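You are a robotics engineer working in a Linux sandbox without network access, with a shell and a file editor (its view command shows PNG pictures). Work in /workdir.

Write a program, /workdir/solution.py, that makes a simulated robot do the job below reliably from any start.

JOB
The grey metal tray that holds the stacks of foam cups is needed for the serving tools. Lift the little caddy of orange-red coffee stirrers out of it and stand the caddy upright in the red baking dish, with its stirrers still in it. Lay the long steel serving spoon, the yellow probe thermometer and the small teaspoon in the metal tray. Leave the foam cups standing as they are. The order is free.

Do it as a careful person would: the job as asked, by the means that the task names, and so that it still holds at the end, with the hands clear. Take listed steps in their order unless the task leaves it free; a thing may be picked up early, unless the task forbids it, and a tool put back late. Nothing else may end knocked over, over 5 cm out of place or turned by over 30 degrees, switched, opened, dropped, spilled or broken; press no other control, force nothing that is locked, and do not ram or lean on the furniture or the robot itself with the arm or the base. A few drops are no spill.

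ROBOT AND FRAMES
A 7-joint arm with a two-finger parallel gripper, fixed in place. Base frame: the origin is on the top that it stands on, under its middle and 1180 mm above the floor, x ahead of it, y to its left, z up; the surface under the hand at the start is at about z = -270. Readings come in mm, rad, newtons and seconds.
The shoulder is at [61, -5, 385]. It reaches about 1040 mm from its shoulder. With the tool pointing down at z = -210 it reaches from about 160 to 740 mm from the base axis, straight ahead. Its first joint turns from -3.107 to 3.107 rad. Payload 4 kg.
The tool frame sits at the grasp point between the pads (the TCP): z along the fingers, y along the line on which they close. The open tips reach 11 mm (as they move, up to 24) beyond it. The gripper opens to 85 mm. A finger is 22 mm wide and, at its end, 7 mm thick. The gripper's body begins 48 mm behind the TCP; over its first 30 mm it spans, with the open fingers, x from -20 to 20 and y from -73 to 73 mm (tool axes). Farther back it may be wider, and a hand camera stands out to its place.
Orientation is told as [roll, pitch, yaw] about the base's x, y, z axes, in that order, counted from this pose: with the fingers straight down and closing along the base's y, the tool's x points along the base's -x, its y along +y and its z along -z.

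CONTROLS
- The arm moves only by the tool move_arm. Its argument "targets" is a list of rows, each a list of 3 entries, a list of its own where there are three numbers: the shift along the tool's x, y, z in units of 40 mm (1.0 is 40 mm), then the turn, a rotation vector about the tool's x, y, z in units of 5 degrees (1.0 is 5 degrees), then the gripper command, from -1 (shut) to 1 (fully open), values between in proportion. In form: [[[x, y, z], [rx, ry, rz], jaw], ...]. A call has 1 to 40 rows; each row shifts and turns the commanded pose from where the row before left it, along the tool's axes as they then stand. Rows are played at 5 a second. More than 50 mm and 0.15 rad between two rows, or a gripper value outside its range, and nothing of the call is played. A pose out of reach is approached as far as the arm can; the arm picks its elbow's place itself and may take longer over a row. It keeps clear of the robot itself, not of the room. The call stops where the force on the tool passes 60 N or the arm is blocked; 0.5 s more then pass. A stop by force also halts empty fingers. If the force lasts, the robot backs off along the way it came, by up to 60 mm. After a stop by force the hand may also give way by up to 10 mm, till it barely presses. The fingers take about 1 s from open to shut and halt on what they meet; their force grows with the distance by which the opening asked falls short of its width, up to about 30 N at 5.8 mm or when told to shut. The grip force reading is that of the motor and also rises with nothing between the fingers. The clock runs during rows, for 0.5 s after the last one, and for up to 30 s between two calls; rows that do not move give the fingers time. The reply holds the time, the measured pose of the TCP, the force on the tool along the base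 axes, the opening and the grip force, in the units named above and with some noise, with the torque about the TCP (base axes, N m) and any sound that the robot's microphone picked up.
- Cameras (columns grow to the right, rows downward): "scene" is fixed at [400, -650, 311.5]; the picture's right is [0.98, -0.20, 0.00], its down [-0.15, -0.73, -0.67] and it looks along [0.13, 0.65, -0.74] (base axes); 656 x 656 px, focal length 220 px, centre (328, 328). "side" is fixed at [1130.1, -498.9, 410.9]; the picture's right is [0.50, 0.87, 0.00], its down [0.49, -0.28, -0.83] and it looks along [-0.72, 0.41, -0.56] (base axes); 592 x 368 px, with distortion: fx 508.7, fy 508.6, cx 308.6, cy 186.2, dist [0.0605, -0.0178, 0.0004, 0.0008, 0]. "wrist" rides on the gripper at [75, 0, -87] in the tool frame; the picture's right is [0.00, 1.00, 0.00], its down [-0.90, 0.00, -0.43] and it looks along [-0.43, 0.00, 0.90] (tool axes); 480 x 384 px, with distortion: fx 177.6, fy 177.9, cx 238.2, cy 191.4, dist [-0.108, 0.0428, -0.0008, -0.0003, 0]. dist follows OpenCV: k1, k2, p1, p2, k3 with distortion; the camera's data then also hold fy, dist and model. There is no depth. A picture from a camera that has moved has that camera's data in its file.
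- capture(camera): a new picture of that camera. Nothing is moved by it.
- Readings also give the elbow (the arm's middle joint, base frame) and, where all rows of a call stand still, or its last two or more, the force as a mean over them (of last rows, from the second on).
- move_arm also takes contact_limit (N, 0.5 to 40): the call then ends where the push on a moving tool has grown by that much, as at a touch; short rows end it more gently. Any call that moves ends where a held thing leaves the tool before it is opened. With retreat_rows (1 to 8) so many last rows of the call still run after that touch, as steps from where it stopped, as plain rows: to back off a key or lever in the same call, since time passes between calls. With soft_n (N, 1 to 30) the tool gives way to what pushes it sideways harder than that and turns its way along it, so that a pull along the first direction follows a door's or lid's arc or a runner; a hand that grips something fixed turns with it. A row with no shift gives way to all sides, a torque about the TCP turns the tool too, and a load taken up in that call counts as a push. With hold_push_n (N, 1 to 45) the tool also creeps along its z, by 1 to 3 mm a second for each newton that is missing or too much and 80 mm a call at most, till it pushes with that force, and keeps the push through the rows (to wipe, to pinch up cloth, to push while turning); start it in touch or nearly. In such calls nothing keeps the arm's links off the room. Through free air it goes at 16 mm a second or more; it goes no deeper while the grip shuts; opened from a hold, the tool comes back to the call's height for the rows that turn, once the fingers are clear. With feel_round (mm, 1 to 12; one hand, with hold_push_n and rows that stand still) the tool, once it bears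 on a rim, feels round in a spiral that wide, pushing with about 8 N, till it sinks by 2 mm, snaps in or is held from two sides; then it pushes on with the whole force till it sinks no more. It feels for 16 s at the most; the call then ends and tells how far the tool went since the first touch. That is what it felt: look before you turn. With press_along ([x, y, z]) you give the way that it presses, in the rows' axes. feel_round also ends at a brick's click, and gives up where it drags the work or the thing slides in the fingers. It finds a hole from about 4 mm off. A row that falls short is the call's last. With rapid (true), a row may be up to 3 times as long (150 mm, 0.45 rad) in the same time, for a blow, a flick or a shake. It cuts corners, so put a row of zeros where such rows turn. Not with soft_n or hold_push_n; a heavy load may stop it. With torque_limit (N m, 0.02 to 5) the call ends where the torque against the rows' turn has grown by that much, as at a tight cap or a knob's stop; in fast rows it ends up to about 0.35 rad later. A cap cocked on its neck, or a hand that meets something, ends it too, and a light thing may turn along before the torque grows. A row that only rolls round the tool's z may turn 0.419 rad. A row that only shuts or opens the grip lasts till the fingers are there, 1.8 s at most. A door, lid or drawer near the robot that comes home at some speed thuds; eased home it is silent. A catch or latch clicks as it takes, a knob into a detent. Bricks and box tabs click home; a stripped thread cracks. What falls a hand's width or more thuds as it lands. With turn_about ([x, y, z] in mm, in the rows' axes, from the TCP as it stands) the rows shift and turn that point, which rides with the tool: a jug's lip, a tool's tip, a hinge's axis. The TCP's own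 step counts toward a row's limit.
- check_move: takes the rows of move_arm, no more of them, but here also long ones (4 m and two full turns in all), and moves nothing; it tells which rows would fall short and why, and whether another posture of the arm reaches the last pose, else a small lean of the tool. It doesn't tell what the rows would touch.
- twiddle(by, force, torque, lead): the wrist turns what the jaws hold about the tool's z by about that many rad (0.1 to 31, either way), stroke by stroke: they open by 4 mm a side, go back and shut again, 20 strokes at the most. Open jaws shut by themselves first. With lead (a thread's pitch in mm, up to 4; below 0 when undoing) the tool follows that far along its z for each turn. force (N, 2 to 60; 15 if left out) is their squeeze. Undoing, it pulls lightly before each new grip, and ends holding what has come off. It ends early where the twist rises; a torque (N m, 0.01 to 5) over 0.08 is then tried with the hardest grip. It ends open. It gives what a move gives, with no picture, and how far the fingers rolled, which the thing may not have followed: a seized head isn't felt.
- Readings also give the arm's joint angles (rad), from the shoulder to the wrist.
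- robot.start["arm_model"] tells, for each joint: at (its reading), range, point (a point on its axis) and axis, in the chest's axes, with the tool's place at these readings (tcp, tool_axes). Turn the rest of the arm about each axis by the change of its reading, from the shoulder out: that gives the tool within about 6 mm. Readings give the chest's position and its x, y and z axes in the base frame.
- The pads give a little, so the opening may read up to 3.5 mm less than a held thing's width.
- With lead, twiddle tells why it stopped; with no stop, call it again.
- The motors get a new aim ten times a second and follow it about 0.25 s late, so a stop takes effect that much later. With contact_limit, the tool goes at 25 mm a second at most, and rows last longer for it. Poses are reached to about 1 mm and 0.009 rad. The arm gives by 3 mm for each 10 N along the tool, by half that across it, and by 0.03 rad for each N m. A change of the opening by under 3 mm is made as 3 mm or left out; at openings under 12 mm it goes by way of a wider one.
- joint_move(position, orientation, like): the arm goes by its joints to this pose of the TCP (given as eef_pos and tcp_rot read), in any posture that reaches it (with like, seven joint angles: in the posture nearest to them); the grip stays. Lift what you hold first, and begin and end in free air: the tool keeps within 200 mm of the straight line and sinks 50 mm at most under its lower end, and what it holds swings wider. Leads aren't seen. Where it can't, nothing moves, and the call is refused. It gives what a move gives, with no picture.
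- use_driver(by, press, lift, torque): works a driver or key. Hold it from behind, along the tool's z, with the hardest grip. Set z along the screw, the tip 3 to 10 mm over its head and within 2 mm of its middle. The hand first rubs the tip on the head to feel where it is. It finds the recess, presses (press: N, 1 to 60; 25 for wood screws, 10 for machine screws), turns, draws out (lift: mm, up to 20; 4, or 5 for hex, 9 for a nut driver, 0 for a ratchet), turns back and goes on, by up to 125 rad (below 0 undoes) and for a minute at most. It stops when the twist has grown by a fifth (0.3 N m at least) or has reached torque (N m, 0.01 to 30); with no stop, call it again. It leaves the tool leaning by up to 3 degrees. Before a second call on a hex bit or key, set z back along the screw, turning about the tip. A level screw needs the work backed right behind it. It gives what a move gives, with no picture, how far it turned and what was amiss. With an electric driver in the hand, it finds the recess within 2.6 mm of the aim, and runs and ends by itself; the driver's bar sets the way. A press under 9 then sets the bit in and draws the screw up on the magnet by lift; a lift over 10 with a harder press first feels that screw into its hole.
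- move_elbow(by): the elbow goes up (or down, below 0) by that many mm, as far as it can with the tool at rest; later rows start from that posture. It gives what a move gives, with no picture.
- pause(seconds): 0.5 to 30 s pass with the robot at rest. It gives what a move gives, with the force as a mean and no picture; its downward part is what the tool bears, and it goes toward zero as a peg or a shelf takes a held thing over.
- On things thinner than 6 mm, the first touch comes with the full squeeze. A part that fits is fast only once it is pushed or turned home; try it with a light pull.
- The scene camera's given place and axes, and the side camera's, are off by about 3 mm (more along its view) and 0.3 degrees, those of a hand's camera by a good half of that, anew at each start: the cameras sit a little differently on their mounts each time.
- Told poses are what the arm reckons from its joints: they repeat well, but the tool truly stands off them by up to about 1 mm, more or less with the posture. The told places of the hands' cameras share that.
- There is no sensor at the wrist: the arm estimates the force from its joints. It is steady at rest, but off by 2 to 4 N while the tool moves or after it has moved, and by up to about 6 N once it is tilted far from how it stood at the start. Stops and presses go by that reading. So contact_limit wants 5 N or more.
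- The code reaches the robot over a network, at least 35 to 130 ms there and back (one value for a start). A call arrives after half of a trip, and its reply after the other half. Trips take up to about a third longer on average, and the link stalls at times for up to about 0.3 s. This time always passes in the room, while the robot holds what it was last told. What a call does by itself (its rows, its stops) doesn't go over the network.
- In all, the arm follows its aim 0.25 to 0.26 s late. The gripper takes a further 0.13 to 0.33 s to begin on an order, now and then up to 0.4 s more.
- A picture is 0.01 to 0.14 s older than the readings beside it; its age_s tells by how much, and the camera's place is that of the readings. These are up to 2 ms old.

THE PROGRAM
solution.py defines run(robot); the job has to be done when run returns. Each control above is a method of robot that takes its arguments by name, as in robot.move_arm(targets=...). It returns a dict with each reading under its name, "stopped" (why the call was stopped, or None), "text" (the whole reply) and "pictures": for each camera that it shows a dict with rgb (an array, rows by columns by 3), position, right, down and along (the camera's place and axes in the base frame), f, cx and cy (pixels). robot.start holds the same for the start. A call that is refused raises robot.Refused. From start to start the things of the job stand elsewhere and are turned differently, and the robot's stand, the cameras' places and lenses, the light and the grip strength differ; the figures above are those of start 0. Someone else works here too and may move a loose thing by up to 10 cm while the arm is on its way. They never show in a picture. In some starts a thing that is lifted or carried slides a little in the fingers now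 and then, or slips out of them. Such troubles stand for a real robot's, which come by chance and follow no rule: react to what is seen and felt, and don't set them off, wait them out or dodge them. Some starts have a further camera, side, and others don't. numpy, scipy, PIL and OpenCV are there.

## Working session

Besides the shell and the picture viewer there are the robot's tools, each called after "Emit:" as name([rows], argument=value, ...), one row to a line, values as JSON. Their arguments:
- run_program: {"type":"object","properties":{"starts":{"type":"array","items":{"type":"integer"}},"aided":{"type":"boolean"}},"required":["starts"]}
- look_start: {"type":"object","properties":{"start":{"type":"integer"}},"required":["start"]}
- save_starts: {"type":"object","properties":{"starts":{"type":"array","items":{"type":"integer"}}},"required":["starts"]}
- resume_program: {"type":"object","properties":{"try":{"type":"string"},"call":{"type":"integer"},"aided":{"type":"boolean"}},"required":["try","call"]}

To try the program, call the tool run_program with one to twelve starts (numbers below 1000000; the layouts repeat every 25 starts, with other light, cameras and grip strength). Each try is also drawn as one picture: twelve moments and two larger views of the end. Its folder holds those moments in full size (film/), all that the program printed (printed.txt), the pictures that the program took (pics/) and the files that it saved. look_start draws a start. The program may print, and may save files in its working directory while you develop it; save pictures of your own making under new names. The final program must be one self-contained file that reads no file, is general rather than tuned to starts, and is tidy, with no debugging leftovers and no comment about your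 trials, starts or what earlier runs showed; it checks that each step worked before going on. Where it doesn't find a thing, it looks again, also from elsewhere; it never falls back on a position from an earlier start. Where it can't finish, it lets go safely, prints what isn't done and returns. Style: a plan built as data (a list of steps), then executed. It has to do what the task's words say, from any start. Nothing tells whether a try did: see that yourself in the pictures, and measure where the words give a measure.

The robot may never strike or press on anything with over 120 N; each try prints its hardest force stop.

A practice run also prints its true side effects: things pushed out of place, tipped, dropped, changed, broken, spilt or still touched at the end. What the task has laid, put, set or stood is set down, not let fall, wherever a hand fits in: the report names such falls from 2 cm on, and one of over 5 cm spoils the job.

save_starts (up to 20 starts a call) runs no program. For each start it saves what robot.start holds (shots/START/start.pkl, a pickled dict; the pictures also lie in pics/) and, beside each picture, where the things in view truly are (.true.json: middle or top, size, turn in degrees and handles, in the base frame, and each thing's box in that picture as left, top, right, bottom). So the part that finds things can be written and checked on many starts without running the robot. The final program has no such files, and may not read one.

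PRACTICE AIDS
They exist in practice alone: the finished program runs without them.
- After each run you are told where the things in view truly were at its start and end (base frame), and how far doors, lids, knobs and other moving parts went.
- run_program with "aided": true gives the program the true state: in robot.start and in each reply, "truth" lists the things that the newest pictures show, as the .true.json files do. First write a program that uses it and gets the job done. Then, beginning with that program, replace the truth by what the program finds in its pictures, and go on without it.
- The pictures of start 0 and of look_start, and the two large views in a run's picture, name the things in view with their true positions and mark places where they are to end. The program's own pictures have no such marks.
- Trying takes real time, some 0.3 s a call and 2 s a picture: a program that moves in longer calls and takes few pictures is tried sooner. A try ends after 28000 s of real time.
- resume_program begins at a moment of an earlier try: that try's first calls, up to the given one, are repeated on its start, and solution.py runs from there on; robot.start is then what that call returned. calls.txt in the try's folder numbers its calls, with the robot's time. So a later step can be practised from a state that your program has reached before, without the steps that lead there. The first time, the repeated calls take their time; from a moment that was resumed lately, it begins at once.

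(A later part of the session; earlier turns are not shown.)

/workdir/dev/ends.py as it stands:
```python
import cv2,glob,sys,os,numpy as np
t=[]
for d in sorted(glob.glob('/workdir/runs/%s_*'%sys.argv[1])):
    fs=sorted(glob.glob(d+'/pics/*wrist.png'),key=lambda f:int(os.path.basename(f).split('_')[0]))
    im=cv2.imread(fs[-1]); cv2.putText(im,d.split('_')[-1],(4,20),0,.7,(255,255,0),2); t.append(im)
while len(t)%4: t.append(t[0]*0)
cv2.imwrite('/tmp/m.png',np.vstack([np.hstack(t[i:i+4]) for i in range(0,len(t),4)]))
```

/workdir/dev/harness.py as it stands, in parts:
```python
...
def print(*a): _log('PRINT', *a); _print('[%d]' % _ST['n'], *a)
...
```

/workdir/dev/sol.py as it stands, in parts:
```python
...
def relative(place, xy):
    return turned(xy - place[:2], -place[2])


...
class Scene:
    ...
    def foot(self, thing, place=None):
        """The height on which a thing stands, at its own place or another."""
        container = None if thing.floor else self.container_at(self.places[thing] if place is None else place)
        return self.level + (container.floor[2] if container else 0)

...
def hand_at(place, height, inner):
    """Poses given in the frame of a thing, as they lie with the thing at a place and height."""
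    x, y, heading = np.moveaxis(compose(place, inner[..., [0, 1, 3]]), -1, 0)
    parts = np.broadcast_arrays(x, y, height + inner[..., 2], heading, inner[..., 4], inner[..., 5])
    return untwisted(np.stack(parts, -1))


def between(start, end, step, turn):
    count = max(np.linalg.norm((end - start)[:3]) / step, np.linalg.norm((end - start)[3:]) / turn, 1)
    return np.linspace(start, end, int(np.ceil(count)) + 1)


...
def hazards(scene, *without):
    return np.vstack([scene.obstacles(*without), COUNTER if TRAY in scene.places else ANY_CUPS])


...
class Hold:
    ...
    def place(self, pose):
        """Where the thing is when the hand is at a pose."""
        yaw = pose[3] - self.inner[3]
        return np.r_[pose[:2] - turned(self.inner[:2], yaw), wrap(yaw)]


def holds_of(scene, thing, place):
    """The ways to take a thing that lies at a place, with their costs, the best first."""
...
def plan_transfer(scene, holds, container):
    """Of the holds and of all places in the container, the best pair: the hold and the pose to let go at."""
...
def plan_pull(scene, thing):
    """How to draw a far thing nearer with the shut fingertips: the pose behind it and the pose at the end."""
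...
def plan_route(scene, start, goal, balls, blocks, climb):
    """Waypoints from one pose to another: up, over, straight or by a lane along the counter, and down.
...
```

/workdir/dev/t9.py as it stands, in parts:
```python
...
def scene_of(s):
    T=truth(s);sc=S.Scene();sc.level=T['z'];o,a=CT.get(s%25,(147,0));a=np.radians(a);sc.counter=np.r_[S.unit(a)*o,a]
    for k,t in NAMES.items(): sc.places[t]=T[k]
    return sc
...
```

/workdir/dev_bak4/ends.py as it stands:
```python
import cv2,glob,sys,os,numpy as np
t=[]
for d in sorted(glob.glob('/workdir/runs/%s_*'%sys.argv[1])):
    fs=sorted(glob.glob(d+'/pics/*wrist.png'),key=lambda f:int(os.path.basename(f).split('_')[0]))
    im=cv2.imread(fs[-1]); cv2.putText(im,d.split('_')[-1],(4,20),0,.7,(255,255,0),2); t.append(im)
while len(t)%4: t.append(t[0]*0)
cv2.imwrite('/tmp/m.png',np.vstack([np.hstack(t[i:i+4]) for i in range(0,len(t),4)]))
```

```bash
cd /workdir; cat dev/c_vision.py
```

```text
# ---------------------------------------------------------------- pictures

class View:
    """A picture, balanced to the white of the tiles, with its camera."""

    def __init__(self, picture, hiding=None):
        self.place = np.array(picture["position"], float)
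        self.axes = np.array([picture[key] for key in ("right", "down", "along")], float)
        self.lens = np.array([[picture["f"], 0, picture["cx"]], [0, picture.get("fy", picture["f"]), picture["cy"]],
                              [0, 0, 1]], float)
        self.dist = np.array(picture.get("dist", np.zeros(5)), float)
        rgb = np.asarray(picture["rgb"], np.float32)
        self.free = np.ones(rgb.shape[:2], np.float32) if hiding is None else self.not_hidden(rgb.shape, hiding)
        pixels = rgb[self.free > 0]
        whiteness = pixels.min(1)
        low, high = np.percentile(whiteness, [70, 92])
        self.rgb = rgb / np.maximum(np.median(pixels[(whiteness >= low) & (whiteness <= high)], 0), 1)

    def not_hidden(self, shape, balls):
        pixels = np.stack(np.meshgrid(np.arange(1., shape[1], 3), np.arange(1., shape[0], 3)), -1)
        flat = cv2.undistortPoints(pixels.reshape(-1, 1, 2), self.lens, self.dist).reshape(-1, 2)
        rays = np.column_stack([flat, np.ones(len(flat))])
        rays /= np.linalg.norm(rays, axis=1)[:, None]
        centres = (balls[:, :3] - self.place) @ self.axes.T
        tangent = (centres ** 2).sum(1) - (balls[:, 3] + 2) ** 2
        apart = tangent > 30 ** 2
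        hidden = (rays @ centres[apart].T > np.sqrt(tangent[apart])).any(1).reshape(pixels.shape[:2])
        return 1 - cv2.resize(hidden.astype(np.float32), shape[1::-1], interpolation=cv2.INTER_NEAREST)

    def sample(self, points):
        """The colours seen at a 2-D array of points, and which of the points are in view."""
        seen = ((points - self.place) @ self.axes.T).astype(np.float32)
        depth = np.maximum(seen[..., 2], 1e-3)
        x, y = np.clip(seen[..., 0] / depth, -3, 3), np.clip(seen[..., 1] / depth, -3, 3)
        r2 = x * x + y * y
        k1, k2, p1, p2, k3 = self.dist
        scale = 1 + r2 * (k1 + r2 * (k2 + r2 * k3))
        u = (x * scale + 2 * p1 * x * y + p2 * (r2 + 2 * x * x)) * self.lens[0, 0] + self.lens[0, 2]
        v = (y * scale + p1 * (r2 + 2 * y * y) + 2 * p2 * x * y) * self.lens[1, 1] + self.lens[1, 2]
        u, v = np.where((r2 < 4.6) & (depth > 1), u, -9).astype(np.float32), v.astype(np.float32)
        return (cv2.remap(self.rgb, u, v, cv2.INTER_LINEAR, borderMode=cv2.BORDER_REPLICATE),
                cv2.remap(self.free, u, v, cv2.INTER_LINEAR) > 0.99)


class Patch:
    """A level rectangle onto which pictures are laid, as if seen from straight above."""

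    def __init__(self, place, half, cell, z):
        self.place, self.cell, self.z = np.array(place, float), cell, z
        self.middle = np.round(np.broadcast_to(half, 2) / cell).astype(int)
        spots = np.stack(np.meshgrid(*[np.arange(-n, n + 1) * cell for n in self.middle]), -1)
        self.points = np.dstack([turned(spots, place[2]) + place[:2], np.full(spots.shape[:2], z)])

    def cells(self, points, eye=None):
        """Where points fall on the patch, seen from above or from an eye."""
        xy = points[..., :2]
        if eye is not None:
            xy = eye[:2] + (xy - eye[:2]) / np.maximum((eye[2] - points[..., 2:3]) / (eye[2] - self.z), 0.15)
        return (relative(self.place, xy) / self.cell + self.middle).astype(np.float32)

    def covered(self, blocks, level, eye=None):
        """The cells that the blocks cover or hide from the eye."""
        mask = np.zeros(self.points.shape[:2], np.uint8)
        for x, y, yaw, half_x, half_y, corner, bottom, top, _ in blocks:
            ring = np.vstack([rounded(half_x, half_y, corner, z) for z in (max(bottom, 0), top)])
            corners = self.cells(placed((x, y, yaw), ring, level), eye)
            cv2.fillConvexPoly(mask, cv2.convexHull(corners.astype(np.int32)), 1)
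        return mask > 0


def shade(kind, rgb):
    """How well the colours on a patch fit a kind of surface, from 0 to 1."""
    red, green, blue = np.moveaxis(rgb, -1, 0)
    bright = rgb.max(-1) + 0.04
    if kind == "red":
        return ramp((red - green - np.abs(green - blue)) / bright, 0.2, 0.42)
    if kind == "orange":
        return ramp(red - 1.2 * green, 0.05, 0.7)
    if kind == "yellow":
        return ramp((green - blue - np.abs(red - green)) / bright, 0.15, 0.38)
    if kind == "brown":
        warm = ramp((red - blue) / bright, 0.2, 0.38) * ramp((green - blue) / bright, 0.04, 0.1)
        return warm * (1 - shade("yellow", rgb))
    if kind == "grey":
        return ramp(-np.log(bright), -0.2, 1.3) * ramp(red - blue, 0.2, 0.12)
    return ramp(rgb.min(-1), 0.25, 0.95)


def busyness(rgb, seen, cell, counts=1.):
    """How much fine contrast a patch has, from 0 to 1; counts tells where that along x and along y counts."""
    smooth = cv2.GaussianBlur(np.log(rgb + 0.15), (0, 0), 1 / cell)
    slopes = np.dstack([np.abs(cv2.Scharr(smooth, -1, *order)).max(-1) for order in ((1, 0), (0, 1))]) / (32 * cell)
    slope = cv2.dilate(np.linalg.norm(slopes * counts, axis=-1), disc(1.6, cell))
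    return ramp(slope - 1.3 * np.median(slope[seen]), 0, 0.08)


def tall(blocks):
    return blocks[blocks[:, 7] > 100]


def disc(radius, cell):
    return cv2.getStructuringElement(cv2.MORPH_ELLIPSE, (2 * max(round(radius / cell), 1) + 1,) * 2)


def agreed(parts):
    """One score from those of a thing's parts: it is high only where all of them are."""
    return np.prod([np.maximum(part, 0) + 0.1 for part in parts], 0) ** (1 / len(parts)) - 0.1


def merged(layers):
    """The weighted mean of (values, weights) layers, and the sum of the weights."""
    weight = sum(weights for _, weights in layers)
    return sum(values * weights for values, weights in layers) / (weight + 1e-6), weight


def overlaid(views, patch, kind):
    samples = [view.sample(patch.points) for view in views]
    return [(shade(kind, rgb), seen.astype(np.float32)) for rgb, seen in samples]


class Scene:
    """What is known of the counter and the things on it."""

    def __init__(self):
        self.level = None       # height of the counter
        self.felt = False       # whether the fingers have felt that height
        self.counter = None     # its frame: at the foot of the wall, with x toward the front edge
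        self.places = {}
        self.certain = set()    # the things that have been seen clearly at their places

    @property
    def doubt(self):
        """How far the counter's height may be off."""
        return 4. if self.felt else 9.

    def obstacles(self, *without):
        stand = STAND + [0, 0, 0, 0, 0, 0, -self.level, -self.level, 0]
        things = [blocks_at(place, thing.blocks) for thing, place in self.places.items() if thing not in without]
        return np.vstack([blocks_at(self.counter, BAR), stand] + things)

    def on_counter(self, xy, inset=0.):
        across = relative(self.counter, xy)[..., 0]
        return (across > inset) & (across < COUNTER_DEPTH - inset)

    def container_at(self, points):
        for container, place in self.places.items():
            if container.floor and (np.abs(relative(place, points[..., :2])) < np.add(container.floor[:2], 6)).all():
                return container
        return None

    def container_of(self, thing):
        return self.container_at(placed(self.places[thing], thing.balls))

    def contents(self, container):
        return [thing for thing in UTENSILS if thing in self.places and self.container_of(thing) is container]

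    def foot(self, thing, place=None):
        """The height on which a thing stands, at its own place or another."""
        container = None if thing.floor else self.container_at(self.places[thing] if place is None else place)
        return self.level + (container.floor[2] if container else 0)

    def touched(self, rise):
        """Take note that the counter was felt so much higher than thought."""
        self.level, self.felt = self.level + rise, True
        return rise

    def sighted(self, thing, views):
        """Until the counter is felt, correct its height by close views of a thing; how much higher it is."""
        _, score, rise = self.fit(thing, views, self.places[thing], with_height=True)
        rise = 0. if self.felt or score < thing.sure else np.clip(rise, -self.doubt, self.doubt)
        self.level += rise
        return rise

    def find_level(self, views, around):
        """The counter's height: that at which the views agree on a red patch of the dish's size."""
        best = (0., None)
        for z in around[2] - np.arange(200., 950., 15.):
            patch = Patch((*around[:2], 0), 900, 12, z)
            mean, seen = merged(overlaid(views, patch, "red"))
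            red = (mean * seen / (seen + 1)) ** 2
            blob = cv2.GaussianBlur(red, (0, 0), 4) - cv2.GaussianBlur(red, (0, 0), 8)
            if blob.max() > best[0]:
                best = (blob.max(), patch.points.reshape(-1, 3)[blob.argmax()])
        if best[1] is None:
            return False
        self.level = best[1][2] - 35
        self.places[DISH] = self.find(DISH, views, best[1][:2], 80)[0]
        return self.settle_level(views)

    def settle_level(self, views):
        self.places[DISH], score, rise = self.fit(DISH, views, self.places[DISH], with_height=True)
        self.level += rise
        return score > DISH.sure

    def find_counter(self, views):
        """The counter's frame, from its front edge over the brown floor and the strip on its wall."""
        centre = self.places[DISH][:2]
        top, strip = (Patch((*centre, 0), 800, 5, self.level + z) for z in (0, STRIP_HEIGHT))
        spots = (top.points[..., :2] - centre).reshape(-1, 2)
        layers = overlaid(views, top, "brown")
        maps = ((np.max([values * seen for values, seen in layers], 0) + merged(layers)[0]) / 2,
                merged(overlaid(views, strip, "brown"))[0])
        depth = round(COUNTER_DEPTH / 2)

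        def best_offset(yaw):
            bins = np.round(spots @ unit(yaw) / 2).astype(int) + 600
            floor, wood = (np.r_[0, np.cumsum(np.bincount(bins, values.ravel(), 1200))] for values in maps)
            wall = np.arange(600 - depth, 600)

            def band(sums, start, end):
                return (sums[wall + end] - sums[wall + start]) / (end - start)

            score = (band(floor, depth, depth + 8) - band(floor, depth - 8, depth) + band(floor, depth, depth + 40)
                     - band(floor, 20, depth) - band(floor, -40, 0)
                     + band(wood, 4, 14) - (band(wood, -21, -6) + band(wood, 24, 39)) / 2)
            return score.max(), yaw, (wall[score.argmax()] - 600.5) * 2

        _, yaw, _ = max(best_offset(yaw) for yaw in np.radians(np.arange(0, 360, 2)))
        _, yaw, offset = max(best_offset(yaw + turn) for turn in np.radians(np.arange(-2, 2.1, 0.2)))
        self.counter = np.r_[unit(yaw) * (offset + centre @ unit(yaw)), wrap(yaw)]

    @property
    def middle(self):
        """The middle of the counter's depth, abreast of the dish."""
        return compose(self.counter, (COUNTER_DEPTH / 2, relative(self.counter, self.places[DISH][:2])[1], 0))

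    def find_joints(self, views):
        """Set the counter's frame exactly, on a crossing of the joints between its tiles."""
        patch = Patch(self.middle, (COUNTER_DEPTH / 2 - 25, 600), 2, self.level)
        busy, weight = merged([(busyness(rgb, weight > 0, patch.cell), weight)
                               for _, rgb, weight in self.samples(views, patch, self.obstacles())])

        def crossing(frame):
            bins = np.round(relative(frame, patch.points[..., :2])).astype(int).reshape(-1, 2).T % TILE
            combs = [np.divide(*[gaussian_filter1d(np.bincount(row, values.ravel(), TILE), 2, mode="wrap")
                                 for values in (busy * weight, weight + 1e-6)]) for row in bins]
            shift = (np.argmax(combs, 1) + TILE / 2) % TILE - TILE / 2
            return np.max(combs, 1).sum(), tuple(compose(frame, (*shift, 0)))

        pivot = self.middle
        frames = [compose(pivot + (0, 0, turn), (-COUNTER_DEPTH / 2, 0, 0)) for turn in np.linspace(-0.02, 0.02, 21)]
        self.counter = np.array(max(map(crossing, frames))[1])

    def search(self, thing, views, empty=()):
        """Look for a thing all over the counter, but not at the empty places; the score of what is found."""
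        place, score = self.find(thing, views, self.middle[:2], (COUNTER_DEPTH / 2, 900), empty)
        if score > thing.faint:
            self.places[thing] = place
        if score > thing.sure:
            self.certain.add(thing)
        return score

    def search_loose(self, views, empty):
        """Look anew for the loose things that are not certain, so that a wrong guess at one cannot hide another."""
        lost = [thing for thing in LOOSE_THINGS if thing not in self.certain]
        self.places = {thing: place for thing, place in self.places.items() if thing not in lost}
        for thing in lost:
            self.search(thing, views, empty.get(thing, ()))

    def update(self, thing, views):
        """Look for a thing near its last place; the score of what is found."""
        last = self.places[thing]
        place, score = self.find(thing, views, last[:2], 130)
        if thing in STEEL_SPOONS:
            del self.places[thing]
            if self.rivals_seen(thing, views, place, score):
                place, score = self.find(thing, views, last[:2], 130)
        self.places[thing] = place if score > 0.6 * thing.sure else last
        return score

    def rivals_seen(self, spoon, views, place, score):
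        """Take note of other utensils that show more clearly than a spoon at its place; whether any are new there."""
        news = False
        for rival in UTENSILS:
            if rival is not spoon:
                other, its_score = self.find(rival, views, place[:2], 110)
                known = rival in self.places and rival.apart(other, self.places[rival]) < 10
                if its_score / rival.sure > max(score / spoon.sure, 1) and not known:
                    self.places[rival], news = other, True
                    self.certain.add(rival)
        return news

    def moves_seen(self, things, views):
        """Take note of those of the things that clearly lie elsewhere now; whether there are any."""
        news = False
        for thing in things:
            old = self.places[thing]
            place, score = self.find(thing, views, old[:2], 130)
            if score > max(thing.sure, 1.5 * self.fit(thing, views, old, tethered=True)[1]):
                self.places[thing], news = place, True
        return news

    def still_there(self, thing, views):
        """Whether the views show a thing where it was. A container counts as there unless they show it elsewhere."""
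        place, score, _ = self.fit(thing, views, self.places[thing], tethered=True)
        if not thing.floor:
            return score > 0.6 * thing.sure and thing.apart(place, self.places[thing]) < 12
        other, better = self.find(thing, views, place[:2], 110)
        return better < max(thing.sure, 1.5 * score) or np.hypot(*(other - self.places[thing])[:2]) < 20

    def likeness(self, thing, taken, lifted):
        """How alike, from -1 to 1, a held thing looks to the hand's camera as it was taken and as it hangs."""
        place, foot = self.places[thing], self.foot(thing)
        patch = Patch(place, thing.radius, 1, foot + thing.height)
        part, details = patch.covered(blocks_at(place, thing.blocks), foot, taken.place), []
        for view in (taken, lifted):
            rgb, seen = view.sample(patch.points + view.place - taken.place)
            details.append(np.subtract(*[cv2.GaussianBlur(np.log(rgb + 0.15), (0, 0), blur) for blur in (1, 5)]))
            part &= seen
        return np.corrcoef([detail[part].ravel() for detail in details])[0, 1]

    def samples(self, views, patch, hiding):
        """For each view that shows the patch: the view, its colours, and the weight of each cell."""
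        for view in views:
            rgb, seen = view.sample(patch.points)
            if self.counter is not None:
                seen &= self.on_counter(patch.points[..., :2], -30) & ~patch.covered(hiding, self.level, view.place)
            seen = cv2.erode(seen.astype(np.uint8), disc(5, patch.cell)) > 0
            if seen.any():
                way = view.place - patch.points
                yield view, rgb, (seen * 300 ** 2 * way[..., 2] / np.linalg.norm(way, axis=-1) ** 3).astype(np.float32)

    def unlined(self, patch, eye):
        """Where contrast across and along the counter is not that of its joints, its edge or the floor."""
        ground = eye[:2] + (patch.points[..., :2] - eye[:2]) * (eye[2] - self.level) / (eye[2] - patch.z)
        ground = relative(self.counter, ground)
        width = 8 + np.linalg.norm(patch.points - eye, axis=-1, keepdims=True) / 180
        free = np.abs((ground + TILE / 2) % TILE - TILE / 2) > width
        floors = [blocks_at(place, block(0, 0, *np.add(thing.floor[:2], 12), 3))[0]
                  for thing, place in self.places.items() if thing.floor]
        free |= patch.covered(floors, self.level, eye)[..., None]
        return free & (ground[..., :1] < COUNTER_DEPTH - np.array([14, 3]))

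    def layers(self, thing, views, patch, place=None):
        """For each view of the patch: the view, the thing's shades, and the weight of each cell."""
        hiding = None if self.counter is None else self.obstacles(thing)
        if thing.floor and hiding is not None:
            hiding = tall(hiding if place is None else np.vstack([hiding, blocks_at(place, thing.blocks)]))
        return [(view, {kind: busyness(rgb, weight > 0, patch.cell, self.unlined(patch, view.place))
                        if kind == "busy" else shade(kind, rgb) for kind in dict(thing.marks)}, weight)
                for view, rgb, weight in self.samples(views, patch, hiding)]

    def guesses(self, thing, views, around, half):
        """The likeliest places for a thing within a rectangle."""
        cell = thing.blur / 1.6
        patch = Patch((*around, 0 if self.counter is None else self.counter[2]), np.add(half, thing.radius), cell,
                      self.level + thing.height)
        layers = self.layers(thing, views, patch)
        if not layers:
            return []
        maps = {kind: merged([(shades[kind], weight) for _, shades, weight in layers])[0].astype(np.float32)
                for kind in dict(thing.marks)}
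        if thing.floor:
            unseen = sum(weight for _, _, weight in layers) == 0
            nearest = tuple(distance_transform_edt(unseen, return_distances=False, return_indices=True))
            maps = {kind: values[nearest] for kind, values in maps.items()}
        size = int(thing.radius / cell) + 6
        peaks = []
        yaws = np.arange(0, np.pi if thing.floor else 2 * np.pi, np.clip(thing.blur / thing.radius, 0.065, 0.13))
        if thing is TRAY and TRAY in self.places:
            yaws = self.places[TRAY][2] - patch.place[2] + np.linspace(-0.65, 0.65, 21)
        for yaw in yaws:
            parts = []
            for kind, probes in thing.marks:
                stencil = np.zeros((2 * size + 1, 2 * size + 1), np.float32)
                for points, sign in zip(probe_pairs(probes, 1.3 * thing.blur), (1, -1)):
                    column, row = np.round(turned(points[:, :2], yaw) / cell + size).astype(int).T
                    np.add.at(stencil, (row, column), sign / len(points))
                parts.append(cv2.filter2D(maps[kind], -1, cv2.GaussianBlur(stencil, (0, 0), 0.7),
                                          borderType=cv2.BORDER_REPLICATE))
            match = agreed(parts)
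            for _ in range(2):
                _, score, _, (column, row) = cv2.minMaxLoc(match)
                peaks.append((score, np.r_[patch.points[row, column, :2], patch.place[2] + yaw]))
                cv2.circle(match, (column, row), size, 0, -1)
        guesses = []
        for _, place in sorted(peaks, key=lambda peak: -peak[0]):
            new = all(np.hypot(*(place - other)[:2]) > 4 * thing.blur or abs(wrap(place[2] - other[2])) > 0.4
                      for other in guesses)
            if new and len(guesses) < 7 and self.possible(thing, place):
                guesses.append(place)
        return guesses

    def possible(self, thing, place):
        """Whether a thing at that place would rest on the counter, clear of the wall and in front of the robot."""
        if self.counter is None:
            return True
        border = np.vstack([placed(place, probes[:, :3]) for _, probes in thing.marks])
        middle = border[:, :2].mean(0)
        return (self.on_counter(middle) and 200 < np.hypot(*middle) < 1400 and abs(np.arctan2(*middle[::-1])) < 2.1
                and relative(self.counter, border[:, :2])[:, 0].min() > -20)

    def cups_seen(self, views, place):
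        """How much busier the floor of a tray at that place is where its cups would hide it than elsewhere."""
        patch = Patch(place, np.subtract(TRAY.floor[:2], 10), 2, self.level + 10)
        cups, floor = [(0, 0)], [(0, 0)]
        for view, rgb, weight in self.samples(views, patch, tall(self.obstacles(TRAY))):
            busy = busyness(rgb, weight > 0, patch.cell)
            hidden = patch.covered(blocks_at(place, tall(TRAY.blocks)), self.level, view.place)
            near = cv2.dilate(hidden.astype(np.uint8), disc(12, patch.cell)) > 0
            for sums, part in ((cups, weight * hidden), (floor, weight * ~near)):
                sums.append(((busy * part).sum() / (part.sum() + 1e-6), part.sum()))
        return merged(cups)[0] - merged(floor)[0]

    def wooden(self, thing, views, place):
        """Whether the bowl of a spoon at that place is brown all over."""
        middle, _, _, _, half_width = thing.blocks[-1, :5]
        patch = Patch(compose(place, (middle, 0, 0)), half_width / 2, 2, self.level + 10)
        return merged([(0, 0)] + [(shade("brown", rgb).mean(), weight.mean())
                                  for _, rgb, weight in self.samples(views, patch, [])])[0] > 0.8

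    def find(self, thing, views, around, half, empty=()):
        """The best place for a thing within a rectangle, and its score."""
        guesses = self.guesses(thing, views, around, half)
        if thing is TRAY and TRAY not in self.places:
            fits = [self.fit(thing, views, place + (0, 0, turn)) for place in guesses for turn in (0, np.pi)]
            fits = [(place, score + 0.5 * self.cups_seen(views, place)) for place, score, _ in fits]
        else:
            fits = [self.fit(thing, views, place)[:2] for place in guesses]
        if thing in STEEL_SPOONS:
            fits = [(place, score) for place, score in fits if not self.wooden(thing, views, place)]
        fits = [(place, score) for place, score in fits if all(thing.apart(place, other) > 25 for other in empty)]
        return max(fits, key=lambda found: found[1], default=(np.r_[around, 0], 0.))

    def fit(self, thing, views, place, with_height=False, tethered=False):
        """Settle a thing's outline into the views: its place, its score, and how much higher it stands.

        A tethered outline loses score by moving away from the given place.
        """
        yaw = 0 if self.counter is None else self.counter[2]
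        foot = self.foot(thing, place)
        patch = Patch((*place[:2], yaw), thing.radius + 60, thing.blur / 5, foot + 10)
        layers = self.layers(thing, views, patch, place)
        state, score = np.r_[place, foot], 0.
        moves = combos(*[(-1, 0, 1)] * 3, (-1, 0, 1) if with_height else (0,)) * [1, 1, 1 / thing.radius, 1]
        for reach, step in thing.blur * np.array([(1.5, 1), (1.1, 0.5), (0.8, 0.25), (0.8, 0.1)]):
            for _ in range(6):
                tries = state + moves * step
                scores = self.scores(thing, layers, patch, tries, reach)
                scores -= 0.008 * tethered * thing.apart(tries[:, :3], place)
                if scores.max() <= scores[len(moves) // 2]:
                    break
                state = tries[scores.argmax()]
            score = scores.max()
        return np.r_[state[:2], wrap(state[2])], float(score), state[3] - foot

    def scores(self, thing, layers, patch, states, reach):
        """For states (x, y, yaw, foot): the contrast across the borders of the thing's parts."""
        parts = []
        for kind, probes in thing.marks:
            pairs = [placed(states[:, :3], points, states[:, 3:]) for points in probe_pairs(probes, reach)]
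            outward = np.tile(turned(probes[:, 3:5], states[0, 2]), (2, 1))
            sights = [(0, np.zeros(pairs[0].shape[:2]))]
            for view, shades, weights in layers:
                inner, outer = (patch.cells(points, view.place) for points in pairs)
                way = view.place - pairs[0][0]
                facing = np.sign((way[:, :2] * outward).sum(1) - 0.2 * way[:, 2])
                weight = np.minimum(*[cv2.remap(weights, at, None, cv2.INTER_NEAREST) for at in (inner, outer)])
                contrast = np.subtract(*[cv2.remap(shades[kind], at, None, cv2.INTER_LINEAR) for at in (inner, outer)])
                sights.append((contrast, weight * (facing * np.tile(probes[:, 6], 2) >= 0)))
            contrast, weight = merged(sights)
            shown = np.minimum(weight * (thing.blur / 2) ** 2, 1)
            parts.append((contrast * shown).mean(1) / (shown.mean(1) + 0.25))
        return agreed(parts)


def probe_pairs(probes, reach):
    """Points just inside and just outside an outline, at half of the reach and at all of it."""
    outward = np.column_stack([probes[:, 3:5], np.zeros(len(probes))])
    inner = [probes[:, :3] - outward * depth for depth in (np.minimum(reach / 2, probes[:, 5:6]), probes[:, 5:6])]
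    outer = [probes[:, :3] + outward * reach * part for part in (0.5, 1)]
    return np.vstack(inner), np.vstack(outer)
```

```bash
cd /workdir; cat dev/t9.py; cat dev/t15.py | head -60; cat dev/build.sh dev/mk.sh dev/ed.py dev/cycles.py; ls dev
```

```text
# offline planner test with true places
import sol as S;from data import *
import time,sys
NAMES={'caddy':S.CADDY,'tray':S.TRAY,'dish':S.DISH,'spoon':S.SERVING_SPOON,'thermometer':S.THERMOMETER,'teaspoon':S.TEASPOON}
CT={1:(-204,90),4:(-204,90),10:(-206,135),21:(-206,135),16:(147,45),20:(147,45)}
def scene_of(s):
    T=truth(s);sc=S.Scene();sc.level=T['z'];o,a=CT.get(s%25,(147,0));a=np.radians(a);sc.counter=np.r_[S.unit(a)*o,a]
    for k,t in NAMES.items(): sc.places[t]=T[k]
    return sc
if __name__=='__main__':
  for s in map(int,sys.argv[1:]) if sys.argv[1:] else range(25):
    sc=scene_of(s);line=f'{s:2d}';t0=time.time()
    for th,co in ((S.CADDY,S.DISH),(S.SERVING_SPOON,S.TRAY),(S.THERMOMETER,S.TRAY),(S.TEASPOON,S.TRAY)):
      line+=' |'
      for k in range(5):
        H=S.holds_of(sc,th,sc.places[th]);P=S.plan_transfer(sc,H,co)
        if P: break
        try: h,e,m=S.plan_pull(sc,th)
        except S.Trouble: line+=' NOPULL(%d)'%len(H);break
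        line+=' pull%.1f'%h[4];sc.places[th]=m
      if not P: line+=' FAIL';continue
      hold,pose=P;g=S.hand_at(sc.places[th],sc.foot(th),hold.inner)
      try: r=S.plan_route(sc,g,pose+50*S.UP,hold.balls,S.hazards(sc,th),3);rs='v%d z%.0f'%(len(r)-3,r[0][2]-sc.level)
      except S.Trouble: rs='NOROUTE'
      sc.places[th]=hold.place(pose);q=S.relative(sc.places[co],sc.places[th][:2])
      line+=' %s f%d l%.1f r%.2f>(%.0f,%.0f,%.0f) %s'%(th.grips.index(hold.grip),hold.inner[3]>2,hold.inner[4],hold.inner[5],*q,np.degrees(S.wrap(sc.places[th][2]-sc.places[co][2])),rs)
    print(line,'%.0fs'%(time.time()-t0),flush=True)
# which caddy grip is used when the caddy stands elsewhere in the tray
from t9 import *
import collections,dataclasses
G=S.Grip;q=np.pi/2
sets={'new':S.CADDY.grips};_={'x':0,
      'high':(G((0,),q,70,85.,22,.6,0),G((0,),q,70,85.,27,.6,0),G((0,),0,36,85.,25,.6,0)),
      'high+lean':(G((0,),q,70,85.,22,.6,0),G((0,),q,70,85.,27,.9,.15),G((0,),0,36,85.,25,.9,.15))}
rng=np.random.default_rng(0);out=collections.defaultdict(collections.Counter)
for s in range(25):
    sc=scene_of(s);home=sc.places[S.CADDY].copy()
    cases=[('wall%d'%d,S.compose(home,(d,0,0))) for d in (0,8,14)]
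    while len(cases)<7:
        p=home+np.r_[rng.uniform(30,100)*S.unit(rng.uniform(0,7)),rng.uniform(-.5,.5)]
        if sc.container_at(S.placed(p,S.CADDY.balls)) is S.TRAY and S.gap(S.placed(p,S.CADDY.balls,sc.level+3),sc.obstacles(S.CADDY),sc.level)>0: cases.append(('moved',p))
    for kind,p in cases:
        sc.places[S.CADDY]=p
        for k,g in sets.items():
            object.__setattr__(S.CADDY,'grips',g)
            P=S.plan_transfer(sc,S.holds_of(sc,S.CADDY,p),S.DISH)
            out[kind,k]['none' if not P else 'narrow' if P[0].grip.width<50 else 'tips%d'%P[0].grip.tips]+=1
for k in sorted(out): print(k,dict(out[k]))
#!/bin/sh
cd /workdir/dev; cat a_geom.py b_things.py c_vision.py $(ls d_plan.py e_robot.py f_job.py 2>/dev/null) > sol.py
#!/bin/sh
# mk.sh True|False : solution.py = program + dev harness (crutch on/off)
cd /workdir/dev; sh build.sh; (cat sol.py; sed "s/__CRUTCH__/$1/" harness.py) > ../solution.py; python3 -c "import ast;ast.parse(open('../solution.py').read())"
def sub(f,pairs):
    s=open(f).read()
    for a,b in pairs:
        assert s.count(a)==1,(f,a,s.count(a))
        s=s.replace(a,b)
    open(f,'w').write(s)

# ======================= DEV: many lifts =======================
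Job.ATTEMPTS = Job.REPEATS = Job.REGRIPS = 40
_put, _count = Job.put_in, Counter()
def print(*a):
    _log('PRINT', *a)
    if 'done' in a[0]: _print(*a)
def put_in(self, container, pose):
    th = self.hold.thing; _count[th] += 1
    if _count[th] <= 14: return self.let_go()
    return _put(self, container, pose)
Job.put_in = put_in
a_geom.py
b_things.py
base.py
build.sh
c_vision.py
cam.py
carry.py
creep.py
cycles.py
d_plan.py
data.py
dip.py
dip2.py
drop.py
e1.py
e2.py
e3.py
e4.py
e_robot.py
ed.py
endcheck.py
ends.py
ev.py
explore1.py
explore2.py
explore3.py
f_job.py
hang.py
hang2.py
hang3.py
harness.py
held.py
hist.py
lev.py
like.py
mk.sh
mont.py
objview.py
p0.py
pivot.py
pivot2.py
pivot3.py
prep.py
probe.py
probe2.py
q.py
slide.py
slips.py
sol.py
st.py
t1.py
t10.py
t11.py
t12.py
t13.py
t14.py
t15.py
t2.py
t3.py
t4.py
t5.py
t6.py
t7.py
t8.py
t9.py
v1.py
v2.py
v3.py
v4.py
v5.py
v6.py
viz.py
wall.py
x1.py
x2.py
x3.py
```

```bash
cd /workdir; rm -f /tmp/m.png; python3 dev/ends.py 041; ls -la /tmp/m.png
```

```text
-rw-r--r-- 1 agent agent 3664142 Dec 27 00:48 /tmp/m.png
```

View /tmp/m.png

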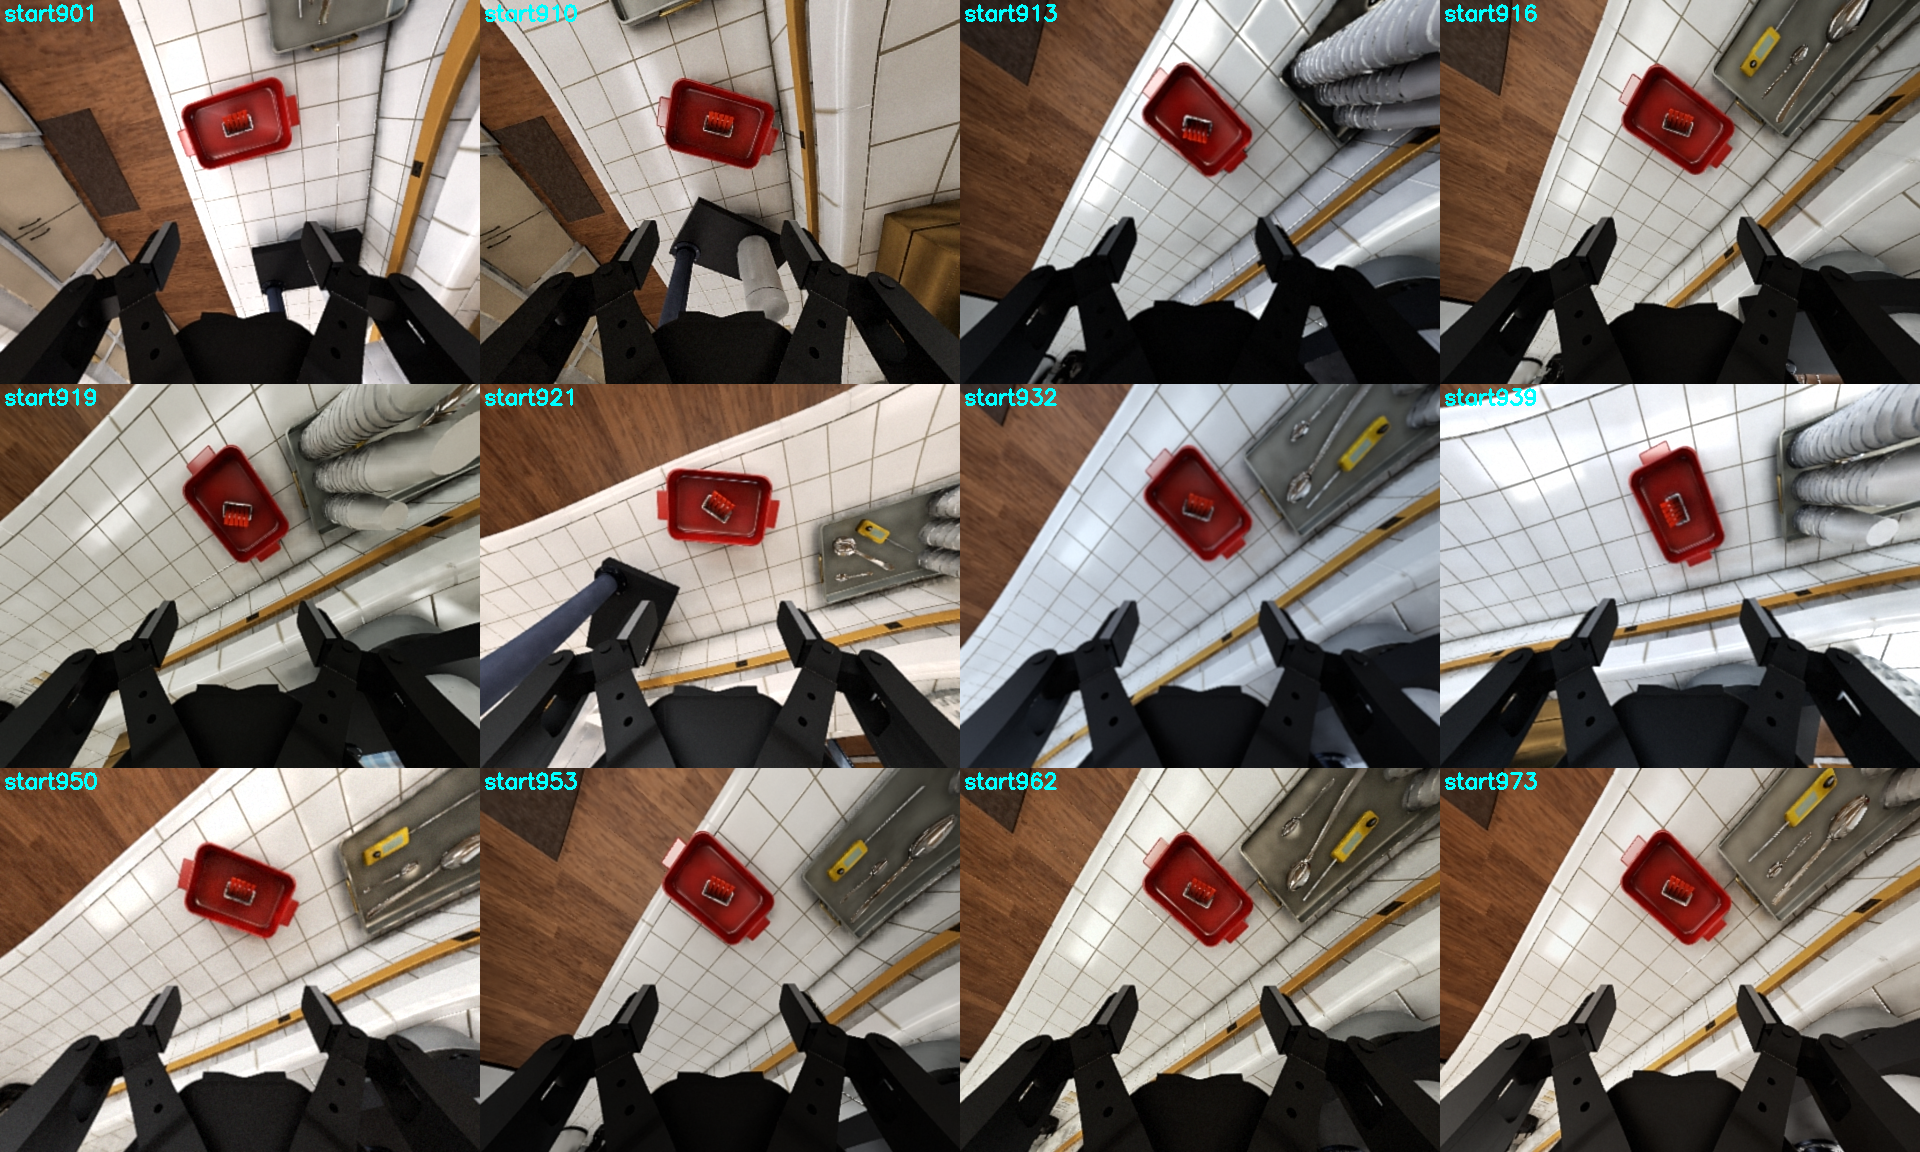

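```bash
cd /workdir/dev; cp -r /workdir/dev /workdir/dev_bak5; cat > t16.py <<'E'
# distance to the front edge: where the utensils lie, and along their routes
from t9 import *
from multiprocessing import Pool
def one(s):
    sc=scene_of(s);line=f'{s:2d}'
    for th,co in ((S.CADDY,S.DISH),(S.SERVING_SPOON,S.TRAY),(S.THERMOMETER,S.TRAY),(S.TEASPOON,S.TRAY)):
      for k in range(5):
        P=S.plan_transfer(sc,S.holds_of(sc,th,sc.places[th]),co)
        if P: break
        sc.places[th]=S.plan_pull(sc,th)[2]
      hold,pose=P;g=S.hand_at(sc.places[th],sc.foot(th),hold.inner)
      edge=lambda xy:S.COUNTER_DEPTH-S.relative(sc.counter,xy)[...,0]
      if hasattr(S,'plan_inset'): 
          g2=S.plan_inset(sc,hold,g)
      else: g2=g
      r=S.plan_route(sc,g2+40*S.UP,pose+50*S.UP,hold.balls,S.hazards(sc,th),3)
      pts=np.vstack([g2+40*S.UP,r]);path=np.vstack([S.between(a,b,5,1) for a,b in zip(pts,pts[1:])])
      e=edge(np.array([hold.place(p)[:2] for p in path]))
      if th is not S.CADDY: line+=' | lies %3.0f >%3.0f  route min %3.0f, %3d mm within 70, z %3.0f'%(edge(sc.places[th][:2]),e[0],e.min(),5*(e<70).sum(),r[0][2]-sc.level)
      sc.places[th]=hold.place(pose)
    return line
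with Pool(4) as p:
    for l in p.imap(one,range(25)): print(l,flush=True)
E
nproc; time python3 t16.py
```

```text
2
 0 | lies 317 >317  route min 317,   0 mm within 70, z 125 | lies  72 > 72  route min  72,   0 mm within 70, z  66 | lies 236 >236  route min 236,   0 mm within 70, z 100
 1 | lies 457 >457  route min 412,   0 mm within 70, z 125 | lies 119 >119  route min 119,   0 mm within 70, z  80 | lies 110 >110  route min 110,   0 mm within 70, z  80
 2 | lies 237 >237  route min 237,   0 mm within 70, z 125 | lies 137 >137  route min 137,   0 mm within 70, z  80 | lies 187 >187  route min 187,   0 mm within 70, z  80
 3 | lies 239 >239  route min 239,   0 mm within 70, z 125 | lies 102 >102  route min 102,   0 mm within 70, z  80 | lies 138 >138  route min 138,   0 mm within 70, z 100
 4 | lies 137 >137  route min 100,   0 mm within 70, z  68 | lies  53 > 53  route min  53,  30 mm within 70, z  68 | lies 197 >197  route min 197,   0 mm within 70, z 100
 5 | lies 201 >201  route min 201,   0 mm within 70, z 125 | lies 196 >196  route min 196,   0 mm within 70, z  80 | lies  48 > 48  route min  48,  65 mm within 70, z 100
 6 | lies 380 >380  route min 380,   0 mm within 70, z 100 | lies 150 >150  route min 150,   0 mm within 70, z  66 | lies  23 > 23  route min  23,  60 mm within 70, z  68
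 7 | lies 256 >256  route min 256,   0 mm within 70, z 125 | lies 111 >111  route min 111,   0 mm within 70, z  80 | lies  56 > 56  route min  56,  30 mm within 70, z  67
 8 | lies 347 >347  route min 347,   0 mm within 70, z 125 | lies  40 > 40  route min  40,  55 mm within 70, z  80 | lies 211 >211  route min 211,   0 mm within 70, z  80
 9 | lies 194 >194  route min 194,   0 mm within 70, z 125 | lies 120 >120  route min 120,   0 mm within 70, z  66 | lies  61 > 61  route min  61,  20 mm within 70, z  68
10 | lies 122 >122  route min 122,   0 mm within 70, z 100 | lies 138 >138  route min 138,   0 mm within 70, z 100 | lies  70 > 70  route min  70,   0 mm within 70, z  67
11 | lies 128 >128  route min 128,   0 mm within 70, z 125 | lies 204 >204  route min 204,   0 mm within 70, z  66 | lies  36 > 36  route min  36,  45 mm within 70, z  67
12 | lies 452 >452  route min 404,   0 mm within 70, z 125 | lies  54 > 54  route min  54,  40 mm within 70, z  80 | lies 171 >171  route min 171,   0 mm within 70, z  66
13 | lies 426 >426  route min 183,   0 mm within 70, z 125 | lies  99 > 99  route min  99,   0 mm within 70, z  80 | lies  44 > 44  route min  44,  55 mm within 70, z  68
14 | lies 429 >429  route min 116,   0 mm within 70, z 160 | lies 108 >108  route min 108,   0 mm within 70, z 100 | lies  35 > 35  route min  35,  80 mm within 70, z  80
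15 | lies 269 >269  route min 269,   0 mm within 70, z 125 | lies 171 >171  route min 171,   0 mm within 70, z  66 | lies 220 >220  route min 220,   0 mm within 70, z 100
16 | lies 239 >239  route min 239,   0 mm within 70, z 125 | lies 103 >103  route min 103,   0 mm within 70, z  80 | lies 222 >222  route min 222,   0 mm within 70, z  80
17 | lies 409 >409  route min 375,   0 mm within 70, z 125 | lies  29 > 29  route min  29,  60 mm within 70, z  66 | lies 222 >222  route min 222,   0 mm within 70, z  80
18 | lies 316 >316  route min 316,   0 mm within 70, z 125 | lies  93 > 93  route min  93,   0 mm within 70, z  67 | lies 117 >117  route min 117,   0 mm within 70, z  80
19 | lies 372 >372  route min 184,   0 mm within 70, z 125 | lies 147 >147  route min 147,   0 mm within 70, z  80 | lies  80 > 80  route min  80,   0 mm within 70, z  80
20 | lies 129 >129  route min 129,   0 mm within 70, z 125 | lies  68 > 68  route min  68,  15 mm within 70, z  66 | lies  97 > 97  route min  97,   0 mm within 70, z  80
21 | lies 510 >510  route min 367,   0 mm within 70, z 100 | lies  84 > 84  route min  84,   0 mm within 70, z  80 | lies 203 >203  route min 203,   0 mm within 70, z  80
22 | lies 132 >132  route min 132,   0 mm within 70, z 125 | lies 129 >129  route min 129,   0 mm within 70, z 160 | lies  66 > 66  route min  66,  20 mm within 70, z  67
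23 | lies 146 >146  route min 146,   0 mm within 70, z 125 | lies  94 > 94  route min  89,   0 mm within 70, z  80 | lies  60 > 60  route min  60,  25 mm within 70, z  67
24 | lies 101 >101  route min 101,   0 mm within 70, z 100 | lies 124 >124  route min 124,   0 mm within 70, z  65 | lies 143 >143  route min 143,   0 mm within 70, z  80
real	2m0.324s
user	3m51.471s
sys	0m0.863s
```

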